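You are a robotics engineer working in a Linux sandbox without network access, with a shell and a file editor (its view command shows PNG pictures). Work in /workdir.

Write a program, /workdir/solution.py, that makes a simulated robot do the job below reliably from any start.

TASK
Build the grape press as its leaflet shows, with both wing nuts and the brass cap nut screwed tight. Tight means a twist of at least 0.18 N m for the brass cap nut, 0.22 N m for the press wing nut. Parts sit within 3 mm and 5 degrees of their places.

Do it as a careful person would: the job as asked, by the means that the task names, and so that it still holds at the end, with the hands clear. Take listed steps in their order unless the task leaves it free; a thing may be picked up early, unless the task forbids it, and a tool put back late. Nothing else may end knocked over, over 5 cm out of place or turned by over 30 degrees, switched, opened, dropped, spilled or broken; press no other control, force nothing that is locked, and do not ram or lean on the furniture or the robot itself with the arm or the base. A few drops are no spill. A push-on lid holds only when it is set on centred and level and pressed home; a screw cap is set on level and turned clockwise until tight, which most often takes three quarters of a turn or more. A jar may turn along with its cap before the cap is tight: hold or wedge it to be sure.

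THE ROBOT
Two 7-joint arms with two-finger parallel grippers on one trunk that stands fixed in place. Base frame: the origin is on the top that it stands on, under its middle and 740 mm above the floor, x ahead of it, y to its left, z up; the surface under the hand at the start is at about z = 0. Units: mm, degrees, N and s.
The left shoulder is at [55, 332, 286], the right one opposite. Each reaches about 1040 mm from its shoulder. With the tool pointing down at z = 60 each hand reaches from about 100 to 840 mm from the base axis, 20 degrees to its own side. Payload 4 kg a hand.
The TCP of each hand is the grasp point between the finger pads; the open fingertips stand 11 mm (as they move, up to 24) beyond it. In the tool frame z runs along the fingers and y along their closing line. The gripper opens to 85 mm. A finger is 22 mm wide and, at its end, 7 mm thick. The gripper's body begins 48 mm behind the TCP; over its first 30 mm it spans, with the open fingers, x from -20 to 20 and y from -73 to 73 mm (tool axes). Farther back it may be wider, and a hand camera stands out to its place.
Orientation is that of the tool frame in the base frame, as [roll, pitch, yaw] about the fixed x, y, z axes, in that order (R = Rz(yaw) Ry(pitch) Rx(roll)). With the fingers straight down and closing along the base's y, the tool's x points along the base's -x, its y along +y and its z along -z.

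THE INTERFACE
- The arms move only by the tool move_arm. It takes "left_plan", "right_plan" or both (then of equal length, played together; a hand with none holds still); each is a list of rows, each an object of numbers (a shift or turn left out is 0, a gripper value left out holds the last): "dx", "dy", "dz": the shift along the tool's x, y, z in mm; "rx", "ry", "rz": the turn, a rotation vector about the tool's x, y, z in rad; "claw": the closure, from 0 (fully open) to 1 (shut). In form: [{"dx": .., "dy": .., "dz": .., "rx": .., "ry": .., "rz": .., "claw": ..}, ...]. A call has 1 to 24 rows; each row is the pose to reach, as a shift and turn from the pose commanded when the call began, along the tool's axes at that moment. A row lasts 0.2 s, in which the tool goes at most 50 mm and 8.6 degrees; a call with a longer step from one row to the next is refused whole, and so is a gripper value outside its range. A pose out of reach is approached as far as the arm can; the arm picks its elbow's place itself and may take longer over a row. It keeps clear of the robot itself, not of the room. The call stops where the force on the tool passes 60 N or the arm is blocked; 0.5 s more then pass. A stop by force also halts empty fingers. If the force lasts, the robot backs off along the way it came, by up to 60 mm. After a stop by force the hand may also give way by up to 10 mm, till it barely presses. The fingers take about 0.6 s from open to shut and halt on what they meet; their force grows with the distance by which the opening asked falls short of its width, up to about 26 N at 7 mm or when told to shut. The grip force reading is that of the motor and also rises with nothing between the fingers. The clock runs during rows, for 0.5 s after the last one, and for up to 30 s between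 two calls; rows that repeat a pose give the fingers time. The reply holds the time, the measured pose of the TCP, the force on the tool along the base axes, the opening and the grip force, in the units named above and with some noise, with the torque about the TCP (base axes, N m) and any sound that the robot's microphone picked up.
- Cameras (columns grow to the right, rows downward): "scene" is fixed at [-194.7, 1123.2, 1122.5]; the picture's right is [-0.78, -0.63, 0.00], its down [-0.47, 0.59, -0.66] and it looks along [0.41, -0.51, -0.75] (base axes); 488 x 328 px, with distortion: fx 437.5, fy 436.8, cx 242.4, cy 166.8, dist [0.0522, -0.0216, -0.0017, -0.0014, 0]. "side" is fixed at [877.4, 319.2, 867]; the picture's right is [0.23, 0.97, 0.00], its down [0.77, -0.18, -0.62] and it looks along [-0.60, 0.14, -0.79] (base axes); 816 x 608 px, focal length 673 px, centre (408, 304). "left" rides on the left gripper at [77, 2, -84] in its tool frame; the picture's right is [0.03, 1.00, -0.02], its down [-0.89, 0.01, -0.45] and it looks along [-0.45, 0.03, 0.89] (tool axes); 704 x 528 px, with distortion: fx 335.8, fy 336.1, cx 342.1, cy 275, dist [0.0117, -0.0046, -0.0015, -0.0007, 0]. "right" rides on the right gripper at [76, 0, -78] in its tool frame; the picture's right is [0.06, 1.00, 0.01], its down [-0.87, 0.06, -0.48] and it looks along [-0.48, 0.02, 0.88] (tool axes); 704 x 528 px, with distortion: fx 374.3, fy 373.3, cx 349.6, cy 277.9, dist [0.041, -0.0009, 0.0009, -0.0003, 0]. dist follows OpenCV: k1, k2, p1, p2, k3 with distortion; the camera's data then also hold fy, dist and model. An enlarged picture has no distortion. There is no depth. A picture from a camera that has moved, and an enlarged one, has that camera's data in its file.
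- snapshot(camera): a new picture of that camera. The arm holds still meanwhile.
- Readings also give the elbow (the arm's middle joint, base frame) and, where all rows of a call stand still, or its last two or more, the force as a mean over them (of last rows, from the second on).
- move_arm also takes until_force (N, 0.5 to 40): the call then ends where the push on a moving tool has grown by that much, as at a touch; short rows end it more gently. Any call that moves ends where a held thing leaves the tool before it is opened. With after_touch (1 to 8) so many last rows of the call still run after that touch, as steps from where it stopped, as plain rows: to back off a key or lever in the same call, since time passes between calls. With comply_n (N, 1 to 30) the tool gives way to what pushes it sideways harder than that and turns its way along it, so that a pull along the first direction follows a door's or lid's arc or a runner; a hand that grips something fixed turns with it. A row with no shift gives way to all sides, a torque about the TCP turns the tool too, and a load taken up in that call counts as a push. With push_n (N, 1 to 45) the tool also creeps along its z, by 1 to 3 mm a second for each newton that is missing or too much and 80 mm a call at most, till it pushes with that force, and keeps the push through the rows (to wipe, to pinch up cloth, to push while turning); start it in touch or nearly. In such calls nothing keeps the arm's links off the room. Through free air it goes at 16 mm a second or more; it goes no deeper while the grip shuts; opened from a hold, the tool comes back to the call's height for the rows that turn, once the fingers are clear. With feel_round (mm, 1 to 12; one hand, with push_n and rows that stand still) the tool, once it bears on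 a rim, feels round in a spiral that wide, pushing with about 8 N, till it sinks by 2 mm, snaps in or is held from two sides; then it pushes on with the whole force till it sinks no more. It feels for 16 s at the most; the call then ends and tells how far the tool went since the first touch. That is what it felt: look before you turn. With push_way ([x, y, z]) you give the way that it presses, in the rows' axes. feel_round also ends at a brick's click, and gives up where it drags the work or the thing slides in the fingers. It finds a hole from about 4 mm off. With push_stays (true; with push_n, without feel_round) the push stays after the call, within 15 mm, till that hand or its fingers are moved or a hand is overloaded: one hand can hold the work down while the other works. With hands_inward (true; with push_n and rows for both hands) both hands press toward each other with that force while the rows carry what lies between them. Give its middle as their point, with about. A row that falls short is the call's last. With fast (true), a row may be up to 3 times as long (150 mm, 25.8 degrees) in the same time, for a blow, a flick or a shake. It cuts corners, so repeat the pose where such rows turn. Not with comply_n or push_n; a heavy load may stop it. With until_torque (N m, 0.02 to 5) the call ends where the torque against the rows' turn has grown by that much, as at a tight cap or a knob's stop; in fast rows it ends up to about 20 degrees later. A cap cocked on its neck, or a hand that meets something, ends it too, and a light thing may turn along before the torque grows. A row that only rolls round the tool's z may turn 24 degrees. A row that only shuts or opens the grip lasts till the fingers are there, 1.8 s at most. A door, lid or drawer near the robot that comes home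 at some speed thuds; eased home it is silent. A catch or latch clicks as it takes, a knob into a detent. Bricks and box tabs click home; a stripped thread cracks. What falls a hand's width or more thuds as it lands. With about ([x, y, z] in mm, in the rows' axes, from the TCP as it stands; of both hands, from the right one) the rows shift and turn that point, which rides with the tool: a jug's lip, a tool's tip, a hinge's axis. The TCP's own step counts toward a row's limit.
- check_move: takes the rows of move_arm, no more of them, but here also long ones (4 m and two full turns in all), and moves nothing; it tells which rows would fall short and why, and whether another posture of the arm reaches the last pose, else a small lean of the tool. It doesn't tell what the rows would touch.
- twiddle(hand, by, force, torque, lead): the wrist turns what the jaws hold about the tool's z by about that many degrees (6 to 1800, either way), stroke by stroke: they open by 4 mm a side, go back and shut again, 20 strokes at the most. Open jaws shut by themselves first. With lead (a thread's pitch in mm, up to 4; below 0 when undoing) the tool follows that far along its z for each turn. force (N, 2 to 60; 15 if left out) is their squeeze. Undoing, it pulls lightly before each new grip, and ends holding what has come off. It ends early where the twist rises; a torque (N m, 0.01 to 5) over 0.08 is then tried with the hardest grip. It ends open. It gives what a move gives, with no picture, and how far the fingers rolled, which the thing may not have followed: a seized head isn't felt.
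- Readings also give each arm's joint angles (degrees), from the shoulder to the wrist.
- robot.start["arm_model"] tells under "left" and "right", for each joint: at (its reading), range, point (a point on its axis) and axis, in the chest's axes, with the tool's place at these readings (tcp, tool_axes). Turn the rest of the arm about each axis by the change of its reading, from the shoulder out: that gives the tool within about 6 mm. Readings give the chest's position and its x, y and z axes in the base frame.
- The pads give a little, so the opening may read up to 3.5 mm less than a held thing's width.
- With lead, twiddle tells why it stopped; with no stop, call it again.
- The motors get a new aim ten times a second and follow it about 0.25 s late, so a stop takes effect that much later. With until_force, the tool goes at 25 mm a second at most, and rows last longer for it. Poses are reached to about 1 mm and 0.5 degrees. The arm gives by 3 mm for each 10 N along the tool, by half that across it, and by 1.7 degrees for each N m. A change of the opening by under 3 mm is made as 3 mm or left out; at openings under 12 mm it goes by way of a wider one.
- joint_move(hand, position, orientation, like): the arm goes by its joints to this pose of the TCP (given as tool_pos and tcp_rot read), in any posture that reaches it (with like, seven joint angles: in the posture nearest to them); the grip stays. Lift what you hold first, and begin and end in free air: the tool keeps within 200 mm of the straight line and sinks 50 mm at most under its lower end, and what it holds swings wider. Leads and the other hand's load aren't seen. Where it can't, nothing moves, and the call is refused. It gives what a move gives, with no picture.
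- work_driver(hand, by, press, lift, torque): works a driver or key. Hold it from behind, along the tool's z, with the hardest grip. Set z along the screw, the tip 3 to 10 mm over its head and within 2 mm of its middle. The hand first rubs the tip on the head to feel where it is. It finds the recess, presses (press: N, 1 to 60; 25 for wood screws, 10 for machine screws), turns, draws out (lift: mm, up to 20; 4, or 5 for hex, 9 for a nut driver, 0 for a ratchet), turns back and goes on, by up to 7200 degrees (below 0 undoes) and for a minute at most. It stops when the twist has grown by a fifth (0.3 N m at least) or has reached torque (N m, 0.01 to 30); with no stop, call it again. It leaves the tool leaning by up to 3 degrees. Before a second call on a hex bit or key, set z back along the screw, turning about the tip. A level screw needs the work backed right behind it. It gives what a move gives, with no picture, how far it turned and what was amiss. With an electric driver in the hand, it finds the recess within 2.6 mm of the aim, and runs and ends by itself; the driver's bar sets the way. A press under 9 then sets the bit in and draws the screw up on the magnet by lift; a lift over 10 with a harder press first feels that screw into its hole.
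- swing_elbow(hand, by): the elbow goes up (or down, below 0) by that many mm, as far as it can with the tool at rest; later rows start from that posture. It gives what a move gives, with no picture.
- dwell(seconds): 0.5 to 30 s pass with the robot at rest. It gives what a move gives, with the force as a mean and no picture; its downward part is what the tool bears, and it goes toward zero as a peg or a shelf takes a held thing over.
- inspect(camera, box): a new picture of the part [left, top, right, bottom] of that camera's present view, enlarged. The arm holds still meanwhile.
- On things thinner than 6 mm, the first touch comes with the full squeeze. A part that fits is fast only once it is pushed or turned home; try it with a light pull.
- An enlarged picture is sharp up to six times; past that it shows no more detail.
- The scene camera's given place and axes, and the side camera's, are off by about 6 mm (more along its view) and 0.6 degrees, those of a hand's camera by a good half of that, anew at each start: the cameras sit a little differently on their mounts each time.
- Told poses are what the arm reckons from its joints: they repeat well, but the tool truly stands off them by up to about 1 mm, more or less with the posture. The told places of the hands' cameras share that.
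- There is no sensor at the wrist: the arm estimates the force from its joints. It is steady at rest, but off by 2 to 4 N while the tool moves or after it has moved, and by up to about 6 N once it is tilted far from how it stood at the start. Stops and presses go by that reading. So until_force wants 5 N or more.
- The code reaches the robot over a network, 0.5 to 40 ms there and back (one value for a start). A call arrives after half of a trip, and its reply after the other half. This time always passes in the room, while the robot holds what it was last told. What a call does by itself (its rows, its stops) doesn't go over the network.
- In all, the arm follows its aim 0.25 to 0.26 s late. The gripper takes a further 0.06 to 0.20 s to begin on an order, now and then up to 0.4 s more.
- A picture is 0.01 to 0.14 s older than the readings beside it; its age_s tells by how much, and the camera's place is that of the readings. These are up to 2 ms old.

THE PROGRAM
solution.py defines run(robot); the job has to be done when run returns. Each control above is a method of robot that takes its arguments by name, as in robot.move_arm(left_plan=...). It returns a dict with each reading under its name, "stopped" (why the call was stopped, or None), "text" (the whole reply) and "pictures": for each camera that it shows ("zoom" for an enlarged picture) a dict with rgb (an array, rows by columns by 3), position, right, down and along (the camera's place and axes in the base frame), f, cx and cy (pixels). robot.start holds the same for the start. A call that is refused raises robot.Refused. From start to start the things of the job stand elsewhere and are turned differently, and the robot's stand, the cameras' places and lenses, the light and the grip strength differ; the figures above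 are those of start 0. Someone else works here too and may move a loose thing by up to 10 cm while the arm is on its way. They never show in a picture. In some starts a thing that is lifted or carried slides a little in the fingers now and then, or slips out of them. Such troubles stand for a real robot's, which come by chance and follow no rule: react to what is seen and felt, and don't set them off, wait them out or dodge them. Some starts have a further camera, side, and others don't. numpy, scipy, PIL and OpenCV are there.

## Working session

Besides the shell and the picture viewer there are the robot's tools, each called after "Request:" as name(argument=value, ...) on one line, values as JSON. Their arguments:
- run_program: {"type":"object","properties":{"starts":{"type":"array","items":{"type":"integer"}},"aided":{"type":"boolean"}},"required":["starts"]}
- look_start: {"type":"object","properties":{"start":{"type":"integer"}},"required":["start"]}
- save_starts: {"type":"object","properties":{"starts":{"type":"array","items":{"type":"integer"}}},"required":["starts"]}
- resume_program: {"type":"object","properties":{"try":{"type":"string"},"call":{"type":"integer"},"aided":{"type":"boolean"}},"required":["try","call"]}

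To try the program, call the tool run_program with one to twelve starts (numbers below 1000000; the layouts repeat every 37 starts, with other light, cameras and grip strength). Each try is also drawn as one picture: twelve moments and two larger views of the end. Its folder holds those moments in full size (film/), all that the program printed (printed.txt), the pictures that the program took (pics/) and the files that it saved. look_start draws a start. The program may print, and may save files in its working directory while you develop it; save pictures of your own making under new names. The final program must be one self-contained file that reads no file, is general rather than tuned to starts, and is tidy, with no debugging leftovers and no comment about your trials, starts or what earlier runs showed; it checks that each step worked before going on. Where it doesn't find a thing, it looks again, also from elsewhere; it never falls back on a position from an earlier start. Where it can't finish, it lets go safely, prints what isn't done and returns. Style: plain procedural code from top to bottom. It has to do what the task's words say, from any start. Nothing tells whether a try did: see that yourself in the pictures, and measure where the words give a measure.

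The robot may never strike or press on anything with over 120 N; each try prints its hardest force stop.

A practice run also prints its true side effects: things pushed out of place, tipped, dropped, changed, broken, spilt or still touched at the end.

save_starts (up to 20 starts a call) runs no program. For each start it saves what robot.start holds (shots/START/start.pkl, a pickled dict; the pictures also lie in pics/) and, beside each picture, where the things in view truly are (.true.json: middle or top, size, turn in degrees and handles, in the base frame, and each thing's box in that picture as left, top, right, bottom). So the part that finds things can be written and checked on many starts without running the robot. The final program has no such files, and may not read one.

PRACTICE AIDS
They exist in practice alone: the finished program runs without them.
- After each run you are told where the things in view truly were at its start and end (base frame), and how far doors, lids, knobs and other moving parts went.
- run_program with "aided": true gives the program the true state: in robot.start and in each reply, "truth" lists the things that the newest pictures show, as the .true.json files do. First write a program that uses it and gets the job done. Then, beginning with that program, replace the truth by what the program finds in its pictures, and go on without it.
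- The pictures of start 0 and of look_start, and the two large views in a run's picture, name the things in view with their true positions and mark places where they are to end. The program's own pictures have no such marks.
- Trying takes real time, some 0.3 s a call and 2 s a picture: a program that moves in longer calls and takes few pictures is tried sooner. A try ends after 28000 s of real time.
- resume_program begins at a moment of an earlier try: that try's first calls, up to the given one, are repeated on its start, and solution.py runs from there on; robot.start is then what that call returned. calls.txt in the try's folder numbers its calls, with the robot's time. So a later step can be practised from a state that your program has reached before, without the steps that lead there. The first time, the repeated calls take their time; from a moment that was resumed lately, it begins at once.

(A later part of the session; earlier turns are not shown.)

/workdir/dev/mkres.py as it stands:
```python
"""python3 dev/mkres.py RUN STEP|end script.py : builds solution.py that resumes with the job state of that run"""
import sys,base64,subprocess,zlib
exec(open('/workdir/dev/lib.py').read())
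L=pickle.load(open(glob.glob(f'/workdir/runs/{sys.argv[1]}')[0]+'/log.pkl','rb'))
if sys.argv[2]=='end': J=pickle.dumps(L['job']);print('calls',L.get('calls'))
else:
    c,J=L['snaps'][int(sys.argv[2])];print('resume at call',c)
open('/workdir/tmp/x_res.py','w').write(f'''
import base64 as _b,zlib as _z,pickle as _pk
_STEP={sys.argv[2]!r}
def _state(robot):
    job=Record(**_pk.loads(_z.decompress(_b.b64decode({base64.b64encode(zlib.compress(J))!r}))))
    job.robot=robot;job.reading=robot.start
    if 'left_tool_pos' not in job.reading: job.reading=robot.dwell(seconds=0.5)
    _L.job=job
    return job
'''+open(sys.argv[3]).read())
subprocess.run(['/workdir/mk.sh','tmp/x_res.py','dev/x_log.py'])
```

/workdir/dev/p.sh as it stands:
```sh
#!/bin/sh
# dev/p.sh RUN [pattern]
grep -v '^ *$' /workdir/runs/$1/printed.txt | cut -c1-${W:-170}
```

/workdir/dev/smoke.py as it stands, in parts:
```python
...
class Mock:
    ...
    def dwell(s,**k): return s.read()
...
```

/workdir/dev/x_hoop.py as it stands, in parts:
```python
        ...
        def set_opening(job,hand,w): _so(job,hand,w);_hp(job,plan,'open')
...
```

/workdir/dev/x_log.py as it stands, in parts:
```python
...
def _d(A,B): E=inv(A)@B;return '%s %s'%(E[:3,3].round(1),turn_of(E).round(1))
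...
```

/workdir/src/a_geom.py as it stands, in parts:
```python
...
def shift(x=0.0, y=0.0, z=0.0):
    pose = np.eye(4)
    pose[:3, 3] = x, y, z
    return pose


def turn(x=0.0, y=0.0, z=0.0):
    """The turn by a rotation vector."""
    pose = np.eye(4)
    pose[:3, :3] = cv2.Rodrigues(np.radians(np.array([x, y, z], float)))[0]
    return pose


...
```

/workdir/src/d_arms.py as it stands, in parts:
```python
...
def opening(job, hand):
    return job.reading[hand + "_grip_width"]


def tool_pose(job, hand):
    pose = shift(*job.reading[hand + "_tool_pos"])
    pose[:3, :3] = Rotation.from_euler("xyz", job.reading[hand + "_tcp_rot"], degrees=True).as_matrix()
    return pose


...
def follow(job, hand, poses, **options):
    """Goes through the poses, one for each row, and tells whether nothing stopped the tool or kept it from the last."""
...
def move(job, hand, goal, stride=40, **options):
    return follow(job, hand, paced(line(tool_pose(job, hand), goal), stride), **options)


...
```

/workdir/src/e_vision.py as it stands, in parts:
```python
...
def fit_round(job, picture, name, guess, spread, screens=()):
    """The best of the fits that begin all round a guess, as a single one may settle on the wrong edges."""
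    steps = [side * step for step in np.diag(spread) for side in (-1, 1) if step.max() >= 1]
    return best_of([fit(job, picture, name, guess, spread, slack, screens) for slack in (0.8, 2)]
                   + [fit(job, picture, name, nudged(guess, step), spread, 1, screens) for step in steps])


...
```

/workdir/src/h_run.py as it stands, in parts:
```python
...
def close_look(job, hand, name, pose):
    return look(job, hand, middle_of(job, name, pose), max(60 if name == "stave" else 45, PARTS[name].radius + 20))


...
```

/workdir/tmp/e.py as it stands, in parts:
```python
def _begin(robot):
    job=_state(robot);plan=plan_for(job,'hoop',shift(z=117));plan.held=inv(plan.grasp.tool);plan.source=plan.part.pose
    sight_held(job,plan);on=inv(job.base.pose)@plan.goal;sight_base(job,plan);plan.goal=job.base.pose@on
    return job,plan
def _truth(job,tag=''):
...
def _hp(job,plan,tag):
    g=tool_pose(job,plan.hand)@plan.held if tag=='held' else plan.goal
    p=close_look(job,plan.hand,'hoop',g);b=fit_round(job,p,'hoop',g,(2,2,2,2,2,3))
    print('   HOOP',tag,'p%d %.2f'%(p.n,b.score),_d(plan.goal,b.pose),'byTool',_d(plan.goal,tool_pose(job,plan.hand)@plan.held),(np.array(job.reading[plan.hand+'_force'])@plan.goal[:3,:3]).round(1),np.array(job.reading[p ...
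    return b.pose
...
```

```bash
cd /workdir && W=220 dev/p.sh 032_start12
```

```text
   held p0 0.58 sh 0.68 [ 0.7 -0.4 -0.6] [-0.6 -0.5 -0.1] w -0.2
   base p1 0.51 sh 0.46 [-0.1 -0.  -0.1] [0. 0. 0.]
side [  0.   -55.84  41.42] 0.9230476047778866
0 0 0 [ 1.  -0.2  7.9] [ 0.2  0.2 -0.2] [ 0.9  -1.34  3.7 ] [0.13 0.26 0.18]
   T  [-0.3  1.2 13.2] 0 -0-1+0/0 +0+1+0/0 -0+1+0/0 +0-0+0/0 +1-0+0/0 +1+0+3/0 +1+0+0/0 +0+1+0/0 +1-0+0/0 -0-0+0/0
0 0 2 [-0.8 -0.1  8.4] [ 0.3 -0.1  1.9] [-0.57 -1.75  2.5 ] [0.46 0.09 0.06]
   T  [ 0.1  0.3 12.2] 0 +1-0+3/1 +0+1+0/0 -0+1+0/0 +0-0+0/0 +1-0+0/0 -0-0+0/0 +1+0+0/0 +0+1+0/0 +1-0+0/0 -0-0+0/0
0 0 4 [ 0.5 -0.8  8.2] [ 0.1 -0.2  4. ] [ 0.27 -1.21  3.1 ] [ 0.18 -0.34  0.23]
   T  [ 1.5  2.1 11.2] 1 -1+0+0/0 +0+1+1/1 -0+1+0/0 +0-0+0/0 +1-0+0/0 -0-0+0/0 +1+0+0/0 +0+1+0/0 +1-0+0/0 -0-0+0/0
0 0 6 [-1.2  0.1  8. ] [0.2 0.8 6.5] [-0.62 -0.54  3.8 ] [0.18 0.38 0.17]
   T  [-0.3  1.2 13.2] 0 -1+0+0/0 -1-0+0/0 +0-0+2/0 +0-0+0/0 +1-0+0/0 -0-0+0/0 +1+0+0/0 +0+1+0/0 +1-0+0/0 -0-0+0/0
0 0 8 [-0.5 -0.5  8. ] [0.3 0.1 8.3] [-0.39 -1.88  2.8 ] [0.29 0.05 0.05]
   T  [-0.3  1.2 13.2] 1 -1+0+0/0 +0+1+4/1 -0+1+0/0 +0-0+0/0 +1-0+0/0 -0-0+0/0 +1+0+0/0 +0+1+0/0 +1-0+0/0 -0-0+0/0
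0 0 10 [ 1.1 -0.8  7.9] [-0.1 -0.1  9.9] [ 2.29 -2.54  3.1 ] [ 0.01  0.07 -0.01]
   T  [-0.3  1.2 12.2] 1 -1+0+0/0 -1-0+0/0 -0+1+0/0 +0-0+0/0 +1+1+2/1 -0-0+0/0 +1+0+0/0 +0+1+0/0 +1-0+0/0 -0-0+0/0
0 0 12 [-0.9 -0.2  7.5] [-0.1  0.5 12.2] [-1.55 -3.14  1.2 ] [-0.05  0.03  0.04]
   T  [ 0.1  0.3 14.2] 1 -1+0+0/0 -1-0+0/0 -0+1+0/0 +0-0+0/0 +1-0+1/1 -0-0+0/0 +1+0+0/0 +0+1+0/0 +1-0+0/0 -0-0+0/0
0 0 15 [ 0.3 -0.6  7.6] [-0.  -0.  14.8] [ 0.55 -2.19  1.6 ] [-0.05  0.21 -0.04]
   T  [-0.3  1.2 13.2] 1 -1+0+0/0 -1-0+0/0 -0+1+0/0 +0+1+4/1 -0+0+0/0 -0-0+0/0 +1+0+0/0 +0+1+0/0 +1-0+0/0 -0-0+0/0
0 0 18 [ 0.3 -1.2  7.9] [-0.1 -0.1 18.1] [-0.57 -3.31  3.4 ] [0.08 0.04 0.13]
   T  [ 0.1  0.3 12.2] 1 -1+0+0/0 -1-0+0/0 +0-0+2/1 +0-0+0/0 -0+0+0/0 -0-0+0/0 +1+0+0/0 +0+1+0/0 +1-0+0/0 -0-0+0/0
0 0 -2 [-0.4 -0.6  7.8] [-0.   0.4 -2. ] [-0.13 -1.74  3.4 ] [-0.12 -0.04  0.07]
   T  [-0.3  1.2 13.2] 1 -1+0+0/0 -1-0+0/0 -0+1+3/1 +0-0+0/0 -0+0+0/0 +1+0+0/0 +1+0+0/0 +0+1+0/0 +1-0+0/0 -0-0+0/0
0 0 -4 [ 0.4 -1.1  8.4] [ 0.1  0.1 -3.9] [-0.79 -3.09  3.8 ] [0.09 0.   0.01]
   T  [ 0.6  1.7 11.2] 1 -1+0+0/0 -1-0+0/0 -0+1+0/0 +1+1+1/1 -0+0+0/0 +1+0+0/0 +1+0+0/0 +0+1+0/0 +1-0+0/0 -0-0+0/0
0 0 -6 [ 0.  -1.4  8.3] [-0.2  0.1 -6. ] [-0.58 -0.4   3.9 ] [0.13 0.13 0.32]
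   T  [-0.3  1.2 10.2] 1 -1+0+0/0 -1-0+0/0 -0+1+0/0 +0-0+0/1 -0+0+0/0 -0-0+0/0 +1+0+0/0 +0+1+0/0 +1-0+0/0 -0-0+0/0
1.5 0 0 [ 0.8 -0.1  7.3] [-0. -0. -0.] [-0.39 -3.22  4.5 ] [0.51 0.11 0.02]
   T  [ 2.4  0.4 12.2] 1 -1+0+0/0 +0-0+4/1 -0+1+0/0 +0-0+0/0 +1-0+0/0 -0-0+0/0 +1+0+0/0 +0+1+0/0 +1-0+0/0 -0-0+0/0
-1.5 0 0 [-1.7  0.   7.1] [ 0.1  0.2 -0.2] [ 0.23 -0.67 -0.1 ] [-0.28  0.26 -0.05]
   T  [-1.2  0.8 13.2] 1 -1+0+0/0 -1+1+5/1 -0+1+0/0 +0-0+0/0 +1-0+0/0 -0-0+0/0 +1+0+0/0 +0+1+0/0 +1-0+0/0 -0-0+0/0
0 1.5 0 [-0.1  0.5  7.8] [-0.1  0.1  0.1] [-0.26 -0.81  3.6 ] [ 0.16  0.06 -0.34]
   T  [ 0.6  1.7 12.2] 1 -1+0+0/0 +0+1+3/2 -0+1+0/0 +0-0+0/0 +1-0+0/0 -0-0+0/0 +1+0+0/0 +0+1+0/0 +1-0+0/0 -0-0+0/0
0 -1.5 0 [-0.2 -2.8  8.3] [-0.3  0.3  0.1] [-0.07 -4.29  4.7 ] [0.08 0.44 0.25]
   T  [-0.3 -1.  12.2] 0 +0+1+0/0 +0+1+0/0 -0+1+0/0 +0-0+0/0 +1-0+0/0 +1+0+4/0 +1+0+0/0 +0+1+0/0 +1-0+0/0 -0-0+0/0
[t685 w149 p2] END
```

```bash
cd /workdir && cat dev/e6head.py > tmp/e.py && cat >> tmp/e.py <<'E'
def run(robot):
    job,plan=_begin(robot);h=plan.hand
    move(job,h,shift(z=17)@plan.goal@inv(plan.held),15)
    def F(): return np.array(job.reading[h+'_force'])@plan.goal[:3,:3],np.array(job.reading[h+'_torque'])@plan.goal[:3,:3]
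    for x,y,rx,ry in [(0,0,2,0),(0,0,2,0),(0,1.5,2,0),(0,-1.5,2,0),(0,0,0,2),(0,0,0,-2),(0,0,1.5,1.5),(0,0,1.5,-1.5),(0,0,3.5,0)]:
        T=plan.goal@shift(x,y,np.hypot(rx,ry))@turn(rx,ry)@inv(plan.held)
        move(job,h,shift(z=17)@T,3)
        follow(job,h,[shift(z=z)@T for z in (14,12,10,10,10)]);f0,t0=F()
        follow(job,h,[shift(z=z)@T for z in (9,8,7,6,6,6)]);f,t=F()
        print(x,y,rx,ry,_d(plan.goal,tool_pose(job,h)@plan.held),f-f0,t-t0)
        follow(job,h,[shift(z=z)@T for z in (9,11,11)])
        _truth(job)
        follow(job,h,[shift(z=z)@T for z in (14,17)])
        _truth(job)
E
python3 dev/mkres.py 026_start12 11 tmp/e.py
```

```text
1420 solution.py
resume at call 341
```

Request:
resume_program(try="026_start12", call=358, aided=true)

```text
start 12: the program ran to its end; ended at 659 s after 66 calls; force stops 0; side effects: gp hoop is still touched; picture: runs/033_start12/film.png
truly, at the start (base frame, mm): grape press base middle [403.0, 314.0, 85.0], turned -117.0 degrees; strainer disc middle [287.0, 71.0, 6.0], turned -108.0 degrees; oak stave middle [701.0, 600.0, 51.0], turned -26.0 degrees; oak stave middle [686.0, 564.0, 51.0], turned -23.0 degrees; oak stave middle [670.0, 528.0, 51.0], turned -23.0 degrees; oak stave middle [655.0, 492.0, 51.0], turned -23.0 degrees; oak stave middle [640.0, 457.0, 51.0], turned -23.0 degrees; oak stave middle [645.0, 624.0, 51.0], turned -23.0 degrees; oak stave middle [630.0, 588.0, 51.0], turned 156.0 degrees; oak stave middle [614.0, 552.0, 51.0], turned -23.0 degrees; oak stave middle [599.0, 517.0, 51.0], turned -23.0 degrees; oak stave middle [567.0, 470.0, 51.0], turned -23.0 degrees; basket hoop middle [459.0, 109.0, 10.0], turned -91.0 degrees; press crossbar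 middle [406.0, 551.0, 42.0], turned -161.0 degrees; spindle handle middle [560.0, 273.0, 2.0], turned 95.0 degrees; thick washer middle [118.0, 149.0, -1.0], turned -176.0 degrees
truly, at the end (base frame, mm): grape press base middle [403.0, 314.0, 85.0], turned -117.0 degrees; strainer disc middle [412.0, 310.0, 34.0], turned 172.0 degrees; oak stave middle [459.0, 334.0, 69.0], turned 117.0 degrees; oak stave middle [435.0, 357.0, 69.0], turned 153.0 degrees; oak stave middle [402.0, 363.0, 69.0], turned 9.0 degrees; oak stave middle [450.0, 272.0, 69.0], turned -135.0 degrees; oak stave middle [373.0, 347.0, 69.0], turned -135.0 degrees; oak stave middle [420.0, 256.0, 69.0], turned 9.0 degrees; oak stave middle [364.0, 285.0, 69.0], turned 117.0 degrees; oak stave middle [358.0, 318.0, 69.0], turned -99.0 degrees; oak stave middle [465.0, 301.0, 69.0], turned 81.0 degrees; oak stave middle [387.0, 261.0, 69.0], turned -27.0 degrees; basket hoop middle [412.0, 309.0, 139.0], turned 64.0 degrees; press crossbar middle [406.0, 551.0, 42.0], turned -161.0 degrees; spindle handle middle [560.0, 273.0, 2.0], turned 95.0 degrees; thick washer middle [118.0, 149.0, -1.0], turned -176.0 degrees
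```

```bash
cd /workdir && W=220 dev/p.sh 033_start12
```

```text
   held p0 0.58 sh 0.68 [ 0.7 -0.4 -0.6] [-0.6 -0.5 -0.1] w -0.2
   base p1 0.51 sh 0.46 [-0.1 -0.  -0.1] [0. 0. 0.]
0 0 2 0 [1.1 0.4 8.2] [ 2.  -0.2 -0.2] [ 0.71  0.58 -1.  ] [0.2  0.08 0.21]
   T  [-0.3 -1.  14.2] 2 -0-1+0/0 +0+1+0/0 -0+1+0/0 +0-0+0/0 +1-0+0/0 +1+0+0/0 +1+0+0/0 +0+1+0/0 +1-0+0/0 -0-0+0/0
   T  [ 0.6 -0.5 20.2] 2 -0-1+0/0 +0+1+0/0 -0+1+0/0 +0-0+0/0 +1-0+0/0 +1+0+0/0 +1+0+0/0 +0+1+0/0 +1-0+0/0 -0-0+0/0
0 0 2 0 [-0.2 -0.   8.1] [ 2.1 -0.4  0.2] [-0.18 -0.54  1.2 ] [ 0.17 -0.14 -0.2 ]
   T  [ 0.6 -0.5 14.2] 2 -0-1+0/0 +0+1+0/0 -0+1+0/0 +0-0+0/0 +1-0+0/0 +1+0+0/0 +1+0+0/0 +0+1+0/0 +1-0+0/0 -0-0+0/0
   T  [ 0.6 -0.5 20.2] 2 -0-1+0/0 +0+1+0/0 -0+1+0/0 +0-0+0/0 +1-0+0/0 +1+0+0/0 +1+0+0/0 +0+1+0/0 +1-0+0/0 -0-0+0/0
0 1.5 2 0 [-0.   0.7  8.1] [ 1.8 -0.   0.1] [ 0.   -0.45  0.6 ] [0.09 0.2  0.04]
   T  [ 0.6  1.7 13.2] 1 +0+1+4/0 +0+1+0/0 -0+1+0/0 +0-0+0/0 +1-0+0/0 +1+0+0/0 +1+0+0/0 +0+1+0/0 +1-0+0/0 -0-0+0/0
   T  [-0.3  1.2 20.2] 2 +0+1+4/0 +0+1+0/0 -0+1+0/0 +0-0+0/0 +1-0+0/0 +1+0+0/0 +1+0+0/0 +0+1+0/0 +1-0+0/0 -0-0+0/0
0 -1.5 2 0 [-0.3 -1.5  7.8] [ 2.   0.1 -0. ] [ 1.34 -0.67 -0.1 ] [ 0.03  0.33 -0.03]
   T  [ 0.2 -1.9 13.2] 1 +0+1+9/1 +0+1+0/0 -0+1+0/0 +0-0+0/0 +1-0+0/0 +1+0+0/0 +1+0+0/0 +0+1+0/0 +1-0+0/0 -0-0+0/0
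   T  [ 0.2 -1.9 20.2] 1 +0+1+16/1 +0+1+0/0 -0+1+0/0 +0-0+0/0 +1-0+0/0 +1+0+0/0 +1+0+0/0 +0+1+0/0 +1-0+0/0 -0-0+0/0
0 0 0 2 [ 0.  -0.5  7.7] [ 0.1  2.2 -0. ] [0.62 0.76 0.4 ] [-0.18  0.17  0.06]
   T  [ 1.   0.8 13.2] 2 -1+0+0/0 +0+1+0/0 -0+1+4/1 +0-0+0/0 +1-0+0/0 +1+0+0/0 +1+0+0/0 +0+1+0/0 +1-0+0/0 -0-0+0/0
   T  [ 1.   0.8 19.2] 2 -1+0+0/0 +0+1+0/0 -0+1+11/0 +0-0+0/0 +1-0+0/0 +1+0+0/0 +1+0+0/0 +0+1+0/0 +1-0+0/0 -0-0+0/0
0 0 0 -2 [0.  0.1 7.9] [-0.1 -2.   0.1] [ 0.09 -1.07  0.7 ] [ 0.05  0.18 -0.03]
   T  [ 0.1  0.3 13.2] 2 -1+0+0/0 +0+1+0/0 -0+1+0/0 -1-0+4/0 +1-0+0/0 +1+0+0/0 +1+0+0/0 +0+1+0/0 +1-0+0/0 -0-0+0/0
   T  [-0.7 -0.1 20.2] 2 -1+0+0/0 +0+1+0/0 -0+1+0/0 -1-0+0/0 +1-0+0/0 +1+0+0/0 +1+0+0/0 +0+1+0/0 +1-0+0/0 -0-0+0/0
0 0 1.5 1.5 [-0.3  0.2  8.5] [ 1.7  1.8 -0.1] [-0.85 -0.76 -0.6 ] [ 0.13 -0.04 -0.03]
   T  [ 0.1  0.3 14.2] 2 -1+0+0/0 +0+1+0/0 -0+1+0/0 +0-0+0/0 +1-0+0/0 +1+0+0/0 +1+0+0/0 +0+1+0/0 +1-0+0/0 -0-0+0/0
   T  [ 1.5 -0.1 19.2] 2 -1+0+0/0 +0+1+0/0 -0+1+0/0 +0-0+0/0 +1-0+0/0 +1+0+0/0 +1+0+0/0 +0+1+0/0 +1-0+0/0 -0-0+0/0
0 0 1.5 -1.5 [-0.5  0.   8.4] [ 1.4 -1.   0.2] [ 0.32 -1.74  1.4 ] [-0.04 -0.03  0.09]
   T  [ 0.1  0.3 13.2] 2 -1+0+0/0 +0+1+0/0 -0+1+0/0 +0-0+0/0 -0+0+0/0 +1+0+0/0 +1+0+0/0 +0+1+0/0 +1-0+0/0 -0-0+0/0
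   T  [-0.3 -1.  19.2] 2 -1+0+0/0 +0+1+0/0 -0+1+0/0 +0-0+0/0 -0+0+0/0 +1+0+0/0 +1+0+0/0 +0+1+0/0 +1-0+0/0 -0-0+0/0
0 0 3.5 0 [-0.6  0.   9.4] [3.5 0.4 0.2] [-0.85 -0.76  0.4 ] [-0.04 -0.05 -0.25]
   T  [ 0.6 -0.5 15.2] 3 -1+0+0/0 +0+1+0/0 -0+1+0/0 +0-0+0/0 -0+0+0/0 +1+0+0/0 +1+0+0/0 +0+1+0/0 +1-0+0/0 -0-0+0/0
   T  [-0.3 -1.  21.2] 3 -1+0+0/0 +0+1+0/0 -0+1+0/0 +0-0+0/0 -0+0+0/0 +1+0+0/0 +1+0+0/0 +0+1+0/0 +1-0+0/0 -0-0+0/0
[t659 w86 p2] END
```

```bash
cd /workdir
cat dev/e6head.py > tmp/e.py && cat >> tmp/e.py <<'E'
def run(robot):
    job,plan=_begin(robot);h=plan.hand
    s=np.sign(plan.grasp.tool[1,3]);P=shift(0,s*60*job.size,13*job.size)
    def T(z,tilt,y): return plan.goal@shift(0,-s*y,z)@P@turn(x=s*tilt)@inv(P)@inv(plan.held)
    move(job,h,T(15,0,0),15);move(job,h,T(8,0,0),2)
    for a in [(6,2,0),(4,3,0),(2,4,0),(0,4,0),(-2,4,0),(-4,4,0),(-4,4,2),(-4,6,2),(-4,6,4),(0,0,0)]:
        move(job,h,T(*a),1);job.reading=robot.dwell(seconds=.5);_hp(job,plan,'held');print(a,opening(job,h));_truth(job)
    set_opening(job,h,20);_hp(job,plan,'open');_truth(job)
E
python3 dev/mkres.py 026_start12 11 tmp/e.py
```

```text
1414 solution.py
resume at call 341
```

Request:
resume_program(try="026_start12", call=358, aided=true)

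```text
start 12: the program ran to its end; ended at 633 s after 47 calls; force stops 0; side effects: none; picture: runs/034_start12/film.png
truly, at the start (base frame, mm): grape press base middle [403.0, 314.0, 85.0], turned -117.0 degrees; strainer disc middle [287.0, 71.0, 6.0], turned -108.0 degrees; oak stave middle [701.0, 600.0, 51.0], turned -26.0 degrees; oak stave middle [686.0, 564.0, 51.0], turned -23.0 degrees; oak stave middle [670.0, 528.0, 51.0], turned -23.0 degrees; oak stave middle [655.0, 492.0, 51.0], turned -23.0 degrees; oak stave middle [640.0, 457.0, 51.0], turned -23.0 degrees; oak stave middle [645.0, 624.0, 51.0], turned -23.0 degrees; oak stave middle [630.0, 588.0, 51.0], turned 156.0 degrees; oak stave middle [614.0, 552.0, 51.0], turned -23.0 degrees; oak stave middle [599.0, 517.0, 51.0], turned -23.0 degrees; oak stave middle [567.0, 470.0, 51.0], turned -23.0 degrees; basket hoop middle [459.0, 109.0, 10.0], turned -91.0 degrees; press crossbar middle [406.0, 551.0, 42.0], turned -161.0 degrees; spindle handle middle [560.0, 273.0, 2.0], turned 95.0 degrees; thick washer middle [118.0, 149.0, -1.0], turned -176.0 degrees
truly, at the end (base frame, mm): grape press base middle [403.0, 314.0, 85.0], turned -117.0 degrees; strainer disc middle [411.0, 310.0, 34.0], turned 172.0 degrees; oak stave middle [458.0, 334.0, 69.0], turned 117.0 degrees; oak stave middle [434.0, 357.0, 69.0], turned 153.0 degrees; oak stave middle [402.0, 363.0, 69.0], turned 9.0 degrees; oak stave middle [449.0, 272.0, 69.0], turned -135.0 degrees; oak stave middle [373.0, 347.0, 69.0], turned -135.0 degrees; oak stave middle [420.0, 257.0, 69.0], turned 9.0 degrees; oak stave middle [363.0, 285.0, 69.0], turned 117.0 degrees; oak stave middle [358.0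, 318.0, 69.0], turned -99.0 degrees; oak stave middle [463.0, 301.0, 69.0], turned 81.0 degrees; oak stave middle [388.0, 263.0, 69.0], turned -27.0 degrees; basket hoop middle [409.0, 309.0, 119.0], turned 63.0 degrees; press crossbar middle [406.0, 551.0, 42.0], turned -161.0 degrees; spindle handle middle [560.0, 273.0, 2.0], turned 95.0 degrees; thick washer middle [118.0, 149.0, -1.0], turned -176.0 degrees
```

```bash
cd /workdir && W=220 dev/p.sh 034_start12
```

```text
   held p0 0.58 sh 0.68 [ 0.7 -0.4 -0.6] [-0.6 -0.5 -0.1] w -0.2
   base p1 0.51 sh 0.46 [-0.1 -0.  -0.1] [0. 0. 0.]
   HOOP held p2 0.64 [-1.1 -0.1  6.1] [ 0.8 -0.3  0.1] byTool [-1.2 -1.5  7.3] [-1.8 -0.2 -0. ] [-3.2 -5.   9.1] [ 0.42 -0.21  0.01]
(6, 2, 0) 4.8
   T  [-1.6 -0.6  7.2] 1 -1+0+0/1 +0+1+0/0 -0+1+0/0 +0-0+0/0 +1-0+0/0 -0-0+0/0 +1+0+0/0 +0+1+0/0 +1-0+0/0 -0-0+0/0
   HOOP held p3 0.64 [0.8 0.5 1.7] [1.1 1.2 0.2] byTool [ 0.9 -1.3  0.8] [-3.  -0.1  0.1] [-2.  -5.4  9.3] [ 0.39 -0.22 -0.31]
(4, 3, 0) 5.2
   T  [1.  0.8 2.2] 2 +0+1+0/1 +0+1+0/0 -0+1+0/0 +0-0+0/0 +1-0+0/0 -1+0+0/3 -0+0+0/0 +0+1+0/0 +1-0+0/0 -0-0+0/1
   HOOP held p4 0.65 [-0.8  1.2  0.8] [0.5 0.4 0.4] byTool [-0.5 -1.1 -0.7] [-3.9 -0.1  0.1] [-1.9 -4.8 12. ] [ 0.42  0.14 -0.22]
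(2, 4, 0) 5.2
   T  [-0.3  1.2  1.2] 1 -1+1+0/2 +0+1+0/0 -0+1+0/0 +0-0+0/0 +1-0+0/0 -1+0+0/3 +1+0+0/0 -0-0+0/0 -0-1+0/1 -0-0+0/0
   HOOP held p5 0.64 [-0.6  0.9  0.8] [0.8 0.4 0.5] byTool [-0.3 -1.6 -1.1] [-4.   0.   0.2] [-3.  -4.  18.3] [ 0.46  0.22 -0.17]
(0, 4, 0) 5.2
   T  [0.1 0.3 1.2] 1 -1+0+0/1 +0+1+0/0 -0+1+0/0 +0-0+0/0 +1-0+0/0 -1+0+0/3 +1+0+0/0 +0+1+0/0 -0-1+0/1 -0-0+0/0
   HOOP held p6 0.36 [-0.3  0.8 -2.4] [-0.8 -1.6  0.6] byTool [ 0.1 -1.4 -4.2] [-4.3 -0.1  0.1] [-3.2 -3.3 23.4] [ 0.57 -0.08  0.08]
(-2, 4, 0) 5.7
   T  [-1.2  0.8  1.2] 1 -1+1+0/2 +0+1+0/0 -0+1+0/0 +0-0+0/0 +1-0+0/0 -1+0+0/3 +1+0+0/0 -0-0+0/0 -0-1+0/0 -0-0+0/0
   HOOP held p7 0.36 [-0.7  1.  -2.8] [-1.1 -1.8  0.5] byTool [ 0.5 -1.4 -6.4] [-3.9  0.1 -0.1] [-3.3 -4.1 24.9] [ 0.68 -0.05  0.07]
(-4, 4, 0) 5.7
   T  [-1.2  0.8  1.2] 1 -1+1+0/2 +0+1+0/0 -0+1+0/0 +0-0+0/0 +1-0+0/0 -1+0+0/3 +1+0+0/0 -0-0+0/0 -0-1+0/0 -0-0+0/0
   HOOP held p8 0.35 [-0.7  0.8 -2.4] [-1.5 -1.7  0.3] byTool [ 0.5 -1.3 -6.6] [-4.2  0.1 -0.2] [-4.2 -6.4 26.6] [ 0.64 -0.05  0.04]
(-4, 4, 2) 5.7
   T  [-1.2  0.8  1.2] 1 -1+1+0/2 +0+1+0/0 -0+1+0/0 +0-0+0/0 +1-0+0/0 -1+0+0/3 +1+0+0/0 -0-0+0/0 -0-1+0/1 -0-0+0/0
   HOOP held p9 0.27 [ 0.3  0.1 -4.2] [-5.  -3.   0.1] byTool [ 0.3 -1.2 -8.4] [-5.9 -0.1  0. ] [-3.3 -8.8 26.9] [ 0.71 -0.08 -0.14]
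(-4, 6, 2) 6.1
   T  [-0.8  2.1  1.2] 0 -1+1+0/2 +0+1+0/0 -0+1+0/0 +0-0+0/0 +1-0+0/0 -2-1+0/3 -0-1+0/0 -0-0+0/1 -1-1+0/1 -1+0+0/1
   HOOP held p10 0.19 [-0.8  2.7 -8.2] [-4.6 -2.5  0.3] byTool [ 0.5 -0.8 -8.5] [-6.3 -0.  -0.3] [ -4.1 -13.3  29.3] [ 0.64 -0.22 -0.24]
(-4, 6, 4) 6.1
   T  [-0.8  2.1  1.2] 0 -1+1+0/2 +0+1+0/0 -0+1+0/0 +0-0+0/0 +1-0+0/0 -2-1+0/3 -0-1+0/1 -1-1+0/1 -1-1+0/1 -1+0+0/1
   HOOP held p11 0.66 [-0.6  2.1  0.1] [ 0.3 -0.  -0.2] byTool [ 0.4  1.7 -3.5] [-0.6 -0.2  0.1] [-2.6 -9.8 24.8] [ 0.28 -0.06 -0.32]
(0, 0, 0) 4.8
   T  [-0.8  2.1  1.2] 0 -1+1+0/2 +0+1+0/0 -0+1+0/0 +0-0+0/0 +1-0+0/0 -2-0+0/3 -0-1+0/0 -0-0+0/1 -1-1+0/1 -1+0+0/1
   HOOP open p12 0.66 [-1.5  2.   0.2] [ 0.1 -0.2 -0.2] byTool [-0.   1.7 -2.7] [-0.7 -0.3  0.1] [ 0.3 -2.1  1.8] [ 0.2  -0.16 -0.2 ]
   T  [-1.7  1.7  1.2] 0 -1+1+0/2 +0+1+0/0 -0+1+0/0 +0-0+0/0 +1-0+0/0 -1+0+0/3 -0+0+0/0 -0-0+0/1 -1-1+0/1 -1+0+0/1
[t632 w84 p13] END
```

```bash
cd /workdir && cat > dev/e7.py <<'E'
def run(robot):
    job,plan=_begin(robot);h=plan.hand
    s=np.sign(plan.grasp.tool[1,3]);P=shift(0,s*60.5*job.size,26*job.size)
    def T(z,tilt,tw=0): return plan.goal@shift(0,0,z)@turn(z=tw)@P@turn(x=s*tilt)@inv(P)@inv(plan.held)
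    move(job,h,T(18,0),15);_truth(job)
    zs=np.linspace(18,-3,N+1)
    path=[T(z,TILT*np.clip((Z0-z)/(Z0-Z1),0,1),TW*np.sin(np.pi*i/3)) for i,z in enumerate(zs)]
    r=follow(job,h,path[1:],until_force=16)
    def hp(tag):
        p=close_look(job,plan.hand,'hoop',plan.goal);b=fit_round(job,p,'hoop',plan.goal,(2,2,2,2,2,3))
        print('   HOOP',tag,'p%d %.2f'%(p.n,b.score),_d(plan.goal,b.pose),'byTool',_d(plan.goal@P,tool_pose(job,plan.hand)@plan.held@P),(np.array(job.reading[plan.hand+'_force'])@plan.goal[:3,:3]).round(1),np.array(job.reading[plan.hand+'_torque'])@plan.goal[:3,:3]);_truth(job)
    hp('pushed %s'%r)
    z=(inv(plan.goal@P)@tool_pose(job,h)@plan.held@P)[2,3]
    move(job,h,T(z,0),1);hp('eased')
    set_opening(job,h,20);hp('open')
E
(cat dev/e6head.py; echo 'N,TILT,Z0,Z1,TW=24,4,11,4,0'; cat dev/e7.py) > tmp/e.py; python3 dev/mkres.py 026_start12 11 tmp/e.py; grep -h HOOP runs/026_*/printed.txt | cut -c1-150; grep -h -A1 calibrated runs/026_*/printed.txt | grep calibrated | awk '{print $NF}' | tr '\n' ' '; ls -d runs/026_* | tr '\n' ' '
```

```text
1422 solution.py
resume at call 341
   HOOP held p92 0.64 [-0.   1.7  1.8] [1.5 0.5 0. ] tool [ 0.5 -0.5 -1.3] [ 0.7 -0.2 -0.2] side -55 [ 1.16  0.53 -3.4 ] [ 0.15  0.37 -0.25]
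   HOOP open p93 0.69 [2.5 1.3 0.7] [-0.4  0.9 -3.2] tool [ 0.6 -0.1 -1.5] [ 0.2  0.  -0.2] side -55 [ 1.04 -1.24 -0.9 ] [ 0.25  0.19 -0.13]
   HOOP held p91 0.59 [0.3 0.8 0.5] [0.7 0.6 0.3] tool [ 1.4 -0.  -0.3] [ 0.7 -0.  -0.5] side -56 [-1.5   1.31 -0.6 ] [-0.08 -0.15  0.07]
   HOOP open p92 0.64 [ 0.6  1.6 -0.1] [-0.2  0.3 -0.9] tool [ 1.8  0.3 -0.5] [ 0.7 -0.  -0.4] side -56 [-1.34  1.06  1.9 ] [-0.19 -0.23  0.09]
   HOOP held p107 0.58 [ 0.3 -0.9  2. ] [-1.7 -0.7 -0.3] tool [ 0.1  0.4 -3.9] [ 0.9 -0.7  0.1] side 56 [ 0.12 -2.    0.8 ] [ 0.15 -0.12 -0.01]
   HOOP open p108 0.58 [-2.1 -2.2  0.7] [ 0.5 -1.4 -1.6] tool [ 0.3  0.5 -3.9] [ 0.6 -0.3  0.1] side 56 [-0.04 -1.41 -0.  ] [ 0.3  -0.07  0.01]
   HOOP held p114 0.58 [-0.1  0.1  0. ] [-0.3 -0.2 -0.3] tool [-0.  -0.7 -0.1] [-0.3 -0.3  0.2] side 56 [ 0.24 -0.28 -3.5 ] [ 0.16 -0.04 -0.09]
   HOOP open p115 0.59 [-0.2 -0.6 -0.7] [ 0.   0.2 -1.1] tool [-0.  -0.8 -0.3] [-0.3 -0.3  0.2] side 56 [ 0.03 -0.2  -1.6 ] [ 0.12 -0.07 -0.06]
   HOOP held p99 0.63 [0.2 1.4 3.6] [ 1.9  1.1 -0.4] tool [-0.5 -0.2 -2. ] [ 1.1 -0.2  0.2] side -55 [-1.61  0.53 -0.4 ] [ 0.22 -0.25 -0.36]
   HOOP open p100 0.64 [1.5 4.7 1.4] [-0.9  1.5 -0.9] tool [-0.6  1.1 -2. ] [ 0.6 -0.2 -0.3] side -55 [-0.94 -0.36  0.1 ] [ 0.25 -0.05 -0.1 ]
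   HOOP held p106 0.63 [-0.6  0.6  3.2] [ 1.1  3.5 -0.3] tool [ 0.9  0.2 -2.5] [ 0.7 -0.4 -0.1] side -55 [-1.24 -2.42  4.1 ] [-0.07 -0.08 -0.26]
   HOOP open p107 0.65 [-5.3  3.   0.4] [-0.1 -0.4 -2.7] tool [ 0.8  0.1 -1.4] [ 0.7 -0.  -0.1] side -55 [-1.42 -2.06  4.2 ] [ 0.29 -0.28 -0.3 ]
   HOOP held p113 0.59 [1.8 0.2 4.4] [ 2.  -3.4  0.1] tool [ 1.6  1.  -1.3] [ 0.8 -0.1 -0.3] side -55 [ 0.2  -5.05  1.5 ] [ 0.45 -0.25 -0.14]
   HOOP open p114 0.61 [ 5.7 -0.7  3.1] [ 3.  -1.3  1.2] tool [ 1.5  0.  -2.7] [ 0.9 -0.2 -0.3] side -55 [ 0.01 -2.68 -0.2 ] [ 0.37 -0.09 -0.19]
   HOOP held p120 0.62 [0.  0.4 1.7] [ 0.1  1.2 -0.2] tool [ 0.9 -0.1 -1.2] [ 0.5 -0.5 -0. ] side -55 [-1.47 -2.87  4.1 ] [ 0.19 -0.27 -0.16]
   HOOP open p121 0.62 [0.2 1.3 1.3] [-0.8  1.  -0.6] tool [ 0.6 -0.3 -1.4] [ 0.6 -0.3 -0. ] side -55 [-1.92 -1.53  1.5 ] [ 0.24 -0.44 -0.27]
   HOOP held p89 0.68 [-0.2  0.7  1.2] [ 0.9  0.1 -0.2] tool [-1.4  0.8 -6.4] [ 2.  -0.2  0.2] side -60 [-1.51 -0.12 -2.4 ] [ 0.18 -0.05  0.07]
   HOOP open p90 0.67 [0.2 2.1 0.2] [ 0.   0.1 -1.1] tool [-1.4  0.2 -6.1] [ 1.8 -0.1 -0.1] side -60 [-0.35 -0.98  0.7 ] [ 0.14 -0.01  0.12]
   HOOP held p100 0.51 [-0.2  1.1  1.1] [ 0.6  0.2 -0.2] tool [ 0.5  0.3 -0.1] [ 1.4  0.1 -0. ] side -59 [ 1.5   0.83 -0.1 ] [ 0.    0.24 -0.04]
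   HOOP open p101 0.51 [0.4 1.2 0.8] [-0.   0.2 -1.1] tool [ 0.5  0.7 -0.1] [ 1.4  0.1 -0. ] side -59 [ 2.28 -0.08 -1.3 ] [0.02 0.25 0.03]
   HOOP held p91 0.61 [-0.6  1.4  3.8] [ 1.5 -0.9  0. ] tool [-1.  -0.  -3.4] [ 0.9 -0.3 -0. ] side -55 [-0.63  0.23  0.3 ] [ 0.1   0.17 -0.03]
   HOOP open p92 0.29 [-1.5  2.4  1.8] [ 1.5 -2.1 -0.6] tool [ 0.   0.5 -3.4] [ 0.8  0.1 -0. ] side -55 [-0.76 -0.39  0.8 ] [ 0.08 -0.01 -0.06]
   HOOP held p106 0.34 [-1.6  1.5 -1.1] [ 2.3 -1.8 -0.4] tool [-1.9  0.7 -6.1] [ 1.   5.7 -0.2] side -55 [ 1.22 -3.58  1.01] [ 0.22 -0.19  0.16]
   HOOP open p107 0.33 [-1.6  0.8  0.8] [ 1.5 -0.6  0.6] tool [-2.   0.2 -6.2] [ 1.   5.7 -0.4] side -55 [ 0.06 -1.4  -0.1 ] [ 0.15 -0.07  0.07]
   HOOP held p121 0.63 [-0.7 -0.5  1.7] [ 0.3 -0.9 -0. ] tool [-8.5  0.8 -0.7] [ 0.3 21.8  0.1] side -55 [ 2.16 -0.35  0.1 ] [ 0.14 -0.36 -0.02]
   HOOP open p122 0.63 [1.9 0.9 0.1] [-0.3  0.5  0. ] tool [-8.6  0.9 -0.7] [ 0.5 21.3  0.1] side -55 [-0.12 -0.72 -0.4 ] [0.13 0.01 0.03]
   HOOP held p92 0.59 [-0.   0.7  1.4] [ 0.5  0.3 -0.3] tool [ 1.7  0.3 -1.4] [ 1.1  0.4 -0.4] side -63 [-0.17  2.37 -2.6 ] [-0.31 -0.11  0.32]
   HOOP open p93 0.63 [-0.8  1.1  0.9] [ 0.1 -0.2  1.5] tool [ 1.8  0.3 -1.6] [ 1.1  0.4 -0.4] side -63 [-1.21  1.13 -0.5 ] [-0.19 -0.18  0.17]
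   HOOP held p98 0.57 [-0.5 -0.2  0.4] [0.4 0.4 0.6] tool [0.1 0.8 0.1] [ 0.7 -0.6 -0.7] side -59 [-1.91  0.98 -0.8 ] [-0.35 -0.06  0.32]
   HOOP open p99 0.56 [-1.3 -0.3 -0. ] [ 0.5 -0.1  1.2] tool [ 0.2  0.4 -0.7] [ 0.7 -0.6 -0.2] side -59 [-0.72  0.84 -0.1 ] [-0.02 -0.14  0.25]
   HOOP held p95 0.61 [-0.2  0.1  1. ] [0.6 0.7 0.2] tool [-0.   0.7  0.1] [ 0.9 -0.2 -0. ] side -58 [ 2.73  0.32 -1.5 ] [-0.1   0.47 -0.11]
   HOOP open p96 0.64 [-1.8  0.1  0.2] [ 0.1 -0.3  0.4] tool [-0.2  0.5  0. ] [ 0.9 -0.3 -0. ] side -58 [ 3.01  0.   -0.4 ] [-0.18  0.5  -0.11]
   HOOP held p91 0.65 [-0.6  1.   3.7] [ 1.9 -0.   0.2] tool [-0.7  0.1 -1.8] [ 0.8 -0.   0. ] side -56 [-1.88 -1.43 -0.3 ] [ 0.28 -0.09 -0.12]
   HOOP open p92 0.24 [-0.8  1.7  1.7] [3.4 0.7 1. ] tool [-0.5  0.4 -0.4] [ 0.5 -0.   0. ] side -56 [ 0.3 -0.2 -0.9] [ 0.04  0.03 -0.15]
   HOOP held p102 0.61 [-0.1 -0.4  1.8] [1.5 0.6 0.2] tool [6.3 1.4 0.4] [  0.6 -13.5  -0.1] side -56 [-0.48 -1.41  0.1 ] [ 0.15  0.02 -0.09]
   HOOP open p103 0.60 [-0.3  1.7  0.1] [0.1 0.4 1.5] tool [6.3 1.4 0.4] [  0.7 -13.5  -0.1] side -56 [ 0.41 -0.59 -0.  ] [ 0.12  0.09 -0.12]
0.9236 0.9298 0.9367 0.9230 0.9965 0.9906 0.9217 1.0526 0.9865 0.9641 0.9727 0.9322 runs/026_start0 runs/026_start10 runs/026_start11 runs/026_start12 runs/026_start13 runs/026_start14 runs/026_start2 runs/026_start4 runs/026_start5 runs/026_start6 runs/026_start7 runs/026_start8 
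```

Request:
resume_program(try="026_start12", call=358, aided=true)

```text
start 12: the program ran to its end; ended at 611 s after 13 calls; force stops 0; side effects: none; picture: runs/035_start12/film.png
truly, at the start (base frame, mm): grape press base middle [403.0, 314.0, 85.0], turned -117.0 degrees; strainer disc middle [287.0, 71.0, 6.0], turned -108.0 degrees; oak stave middle [701.0, 600.0, 51.0], turned -26.0 degrees; oak stave middle [686.0, 564.0, 51.0], turned -23.0 degrees; oak stave middle [670.0, 528.0, 51.0], turned -23.0 degrees; oak stave middle [655.0, 492.0, 51.0], turned -23.0 degrees; oak stave middle [640.0, 457.0, 51.0], turned -23.0 degrees; oak stave middle [645.0, 624.0, 51.0], turned -23.0 degrees; oak stave middle [630.0, 588.0, 51.0], turned 156.0 degrees; oak stave middle [614.0, 552.0, 51.0], turned -23.0 degrees; oak stave middle [599.0, 517.0, 51.0], turned -23.0 degrees; oak stave middle [567.0, 470.0, 51.0], turned -23.0 degrees; basket hoop middle [459.0, 109.0, 10.0], turned -91.0 degrees; press crossbar middle [406.0, 551.0, 42.0], turned -161.0 degrees; spindle handle middle [560.0, 273.0, 2.0], turned 95.0 degrees; thick washer middle [118.0, 149.0, -1.0], turned -176.0 degrees
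truly, at the end (base frame, mm): grape press base middle [403.0, 314.0, 85.0], turned -117.0 degrees; strainer disc middle [412.0, 310.0, 34.0], turned 172.0 degrees; oak stave middle [459.0, 335.0, 69.0], turned 117.0 degrees; oak stave middle [435.0, 357.0, 69.0], turned 153.0 degrees; oak stave middle [402.0, 363.0, 69.0], turned 9.0 degrees; oak stave middle [449.0, 272.0, 69.0], turned -135.0 degrees; oak stave middle [373.0, 347.0, 69.0], turned -135.0 degrees; oak stave middle [420.0, 257.0, 69.0], turned 9.0 degrees; oak stave middle [364.0, 285.0, 69.0], turned 117.0 degrees; oak stave middle [358.0, 318.0, 69.0], turned -99.0 degrees; oak stave middle [465.0, 301.0, 69.0], turned 81.0 degrees; oak stave middle [387.0, 263.0, 69.0], turned -27.0 degrees; basket hoop middle [412.0, 312.0, 121.0], turned 63.0 degrees; press crossbar middle [406.0, 551.0, 42.0], turned -161.0 degrees; spindle handle middle [560.0, 273.0, 2.0], turned 95.0 degrees; thick washer middle [118.0, 149.0, -1.0], turned -176.0 degrees
```

```bash
cd /workdir && W=220 dev/p.sh 035_start12
```

```text
   held p0 0.58 sh 0.68 [ 0.7 -0.4 -0.6] [-0.6 -0.5 -0.1] w -0.2
   base p1 0.51 sh 0.46 [-0.1 -0.  -0.1] [0. 0. 0.]
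   T  [-1.2  0.8 18.2] 0 -0-1+0/0 +0+1+0/0 -0+1+0/0 +0-0+0/0 +1-0+0/0 -0-0+0/0 +1+0+0/0 +0+1+0/0 +1-0+0/0 -0-0+0/0
   HOOP pushed True p2 0.63 [-0.5 -1.2  4.2] [1.8 0.2 0.6] byTool [-0.2 -1.8  2. ] [-3.4  0.   0.2] [-4.4 -4.4  9.7] [ 0.93 -0.36 -0.02]
   T  [-0.3 -1.   5.2] 2 -1+0+0/1 +0+1+0/0 -0+1+0/0 +0-0+0/0 +1-0+0/0 -0-0+0/0 +1+0+0/0 +0+1+0/0 +1-0+0/0 -0-0+0/0
   HOOP eased p3 0.66 [1.6 0.1 2.4] [ 1.4  1.4 -0.2] byTool [ 1.4 -0.5  0.9] [-0.5  0.5 -0.2] [ 0.2 -5.8  6.5] [ 0.41 -0.07 -0.26]
   T  [ 1.5 -0.1  3.2] 2 -1+0+0/2 +0+1+0/0 -0+1+0/0 +0-0+0/0 -0+0+0/0 -1-1+0/2 -0+0+0/0 +0+1+0/0 +1-0+0/0 -0-0+0/0
   HOOP open p4 0.66 [2.6 0.4 1.8] [ 0.7  2.  -0.2] byTool [ 1.5 -0.4  0.9] [-0.7  0.5 -0.3] [-0.7 -3.1  1.8] [ 0.55 -0.18 -0.19]
   T  [2.4 0.4 3.2] 2 -1+0+0/1 +0+1+0/0 -0+1+0/0 +0-0+0/0 -0+0+0/1 -1-1+0/3 -0+0+0/1 -0-0+0/0 +1-0+0/0 +0+1+0/0
[t610 w21 p5] END
```

```bash
cd /workdir && cat > dev/e7.py <<'E'
def run(robot):
    job,plan=_begin(robot);h=plan.hand
    s=np.sign(plan.grasp.tool[1,3]);P=shift(0,s*60.5*job.size,26*job.size)
    def T(z,tilt,tw=0): return plan.goal@shift(0,0,z)@turn(z=tw)@P@turn(x=s*tilt)@inv(P)@inv(plan.held)
    def hp(tag):
        p=close_look(job,plan.hand,'hoop',plan.goal);b=fit_round(job,p,'hoop',plan.goal,(2,2,2,2,2,3))
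        print('   HOOP',tag,'p%d %.2f'%(p.n,b.score),_d(plan.goal,b.pose),'byTool',_d(plan.goal@P,tool_pose(job,plan.hand)@plan.held@P),(np.array(job.reading[plan.hand+'_force'])@plan.goal[:3,:3]).round(1),np.array(job.reading[plan.hand+'_torque'])@plan.goal[:3,:3]);_truth(job)
    move(job,h,T(18,0),15);move(job,h,T(9,0),2)
    path=[T(9,TILT*min(i/6,1,(24-i)/4),TW*np.sin(np.pi*i/3)*min(1,(24-i)/12)) for i in range(1,25)]
    r=follow(job,h,path,push_n=PUSH,push_way=(-tool_pose(job,h)[2,:3]).tolist())
    print(job.reading['text'][:300])
    hp('pushed %s'%r)
    set_opening(job,h,20);hp('open')
E
(cat dev/e6head.py; echo 'TILT,TW,PUSH=4,0,18'; cat dev/e7.py) > tmp/e.py; python3 dev/mkres.py 026_start12 11 tmp/e.py
```

```text
1420 solution.py
resume at call 341
```

Request:
resume_program(try="026_start12", call=358, aided=true)

```text
start 12: the program ran to its end; ended at 612 s after 10 calls; force stops 0; side effects: none; picture: runs/036_start12/film.png
truly, at the start (base frame, mm): grape press base middle [403.0, 314.0, 85.0], turned -117.0 degrees; strainer disc middle [287.0, 71.0, 6.0], turned -108.0 degrees; oak stave middle [701.0, 600.0, 51.0], turned -26.0 degrees; oak stave middle [686.0, 564.0, 51.0], turned -23.0 degrees; oak stave middle [670.0, 528.0, 51.0], turned -23.0 degrees; oak stave middle [655.0, 492.0, 51.0], turned -23.0 degrees; oak stave middle [640.0, 457.0, 51.0], turned -23.0 degrees; oak stave middle [645.0, 624.0, 51.0], turned -23.0 degrees; oak stave middle [630.0, 588.0, 51.0], turned 156.0 degrees; oak stave middle [614.0, 552.0, 51.0], turned -23.0 degrees; oak stave middle [599.0, 517.0, 51.0], turned -23.0 degrees; oak stave middle [567.0, 470.0, 51.0], turned -23.0 degrees; basket hoop middle [459.0,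 109.0, 10.0], turned -91.0 degrees; press crossbar middle [406.0, 551.0, 42.0], turned -161.0 degrees; spindle handle middle [560.0, 273.0, 2.0], turned 95.0 degrees; thick washer middle [118.0, 149.0, -1.0], turned -176.0 degrees
truly, at the end (base frame, mm): grape press base middle [403.0, 314.0, 85.0], turned -117.0 degrees; strainer disc middle [412.0, 310.0, 34.0], turned 172.0 degrees; oak stave middle [459.0, 334.0, 69.0], turned 117.0 degrees; oak stave middle [435.0, 357.0, 69.0], turned 153.0 degrees; oak stave middle [402.0, 361.0, 69.0], turned 10.0 degrees; oak stave middle [449.0, 271.0, 69.0], turned -135.0 degrees; oak stave middle [373.0, 347.0, 69.0], turned -134.0 degrees; oak stave middle [420.0, 256.0, 69.0], turned 9.0 degrees; oak stave middle [363.0, 285.0, 69.0], turned 117.0 degrees; oak stave middle [358.0, 318.0, 69.0], turned -99.0 degrees; oak stave middle [464.0, 301.0, 69.0], turned 81.0 degrees; oak stave middle [387.0, 261.0, 69.0], turned -27.0 degrees; basket hoop middle [412.0, 307.0, 120.0], turned 64.0 degrees; press crossbar middle [406.0, 551.0, 42.0], turned -161.0 degrees; spindle handle middle [560.0, 273.0, 2.0], turned 95.0 degrees; thick washer middle [118.0, 149.0, -1.0], turned -176.0 degrees
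```

```bash
cd /workdir && W=220 dev/p.sh 036_start12
```

```text
   held p0 0.58 sh 0.68 [ 0.7 -0.4 -0.6] [-0.6 -0.5 -0.1] w -0.2
   base p1 0.51 sh 0.46 [-0.1 -0.  -0.1] [0. 0. 0.]
time_s: 609.4
left_tool_pos: [464.0, 282.8, 143.2]
left_tcp_rot: [-179.5, 0.4, 63.5]
left_force: [0.8, -1.3, 17.8]
left_torque: [0.26, 0.52, 0.01]
left_grip_width: 4.8
left_gripper_force: 25.5
left_joint angles: [-3.1, 26.1, -13.0, 107.2, 7.4, 48.1, -77.1]
left_elbow: [243.0, 346.1, 664.0]
right_too
   HOOP pushed True p2 0.63 [-0.2 -2.3  1.9] [2.2 0.6 0.4] byTool [ 0.  -3.4 -1. ] [-0.1 -0.   0.2] [-0.8 -1.3 17.8] [0.58 0.   0.01]
   T  [ 0.6 -2.8  3.2] 2 -0-1+0/0 -2-0+0/2 -0+1+0/1 -1+1+0/1 -0+0+0/0 +1+0+0/0 +1+0+0/0 +0+1+0/0 +1-0+0/0 -0-0+0/0
   HOOP open p3 0.68 [-1.7 -1.4  1.8] [ 1.6 -0.7  0.6] byTool [ 0.2 -2.5 -0.6] [ 0.5 -0.1  0.4] [-0.8 -2.4  1.9] [ 0.32 -0.2  -0.27]
   T  [-2.1 -1.9  2.2] 2 -1+0+0/1 -2+1+0/3 -0+1+0/1 +0-0+0/0 +1-0+0/0 +1+0+0/0 +1+0+0/0 +0-1+0/1 -0-1+0/0 -0-0+0/0
[t611 w24 p4] END
```

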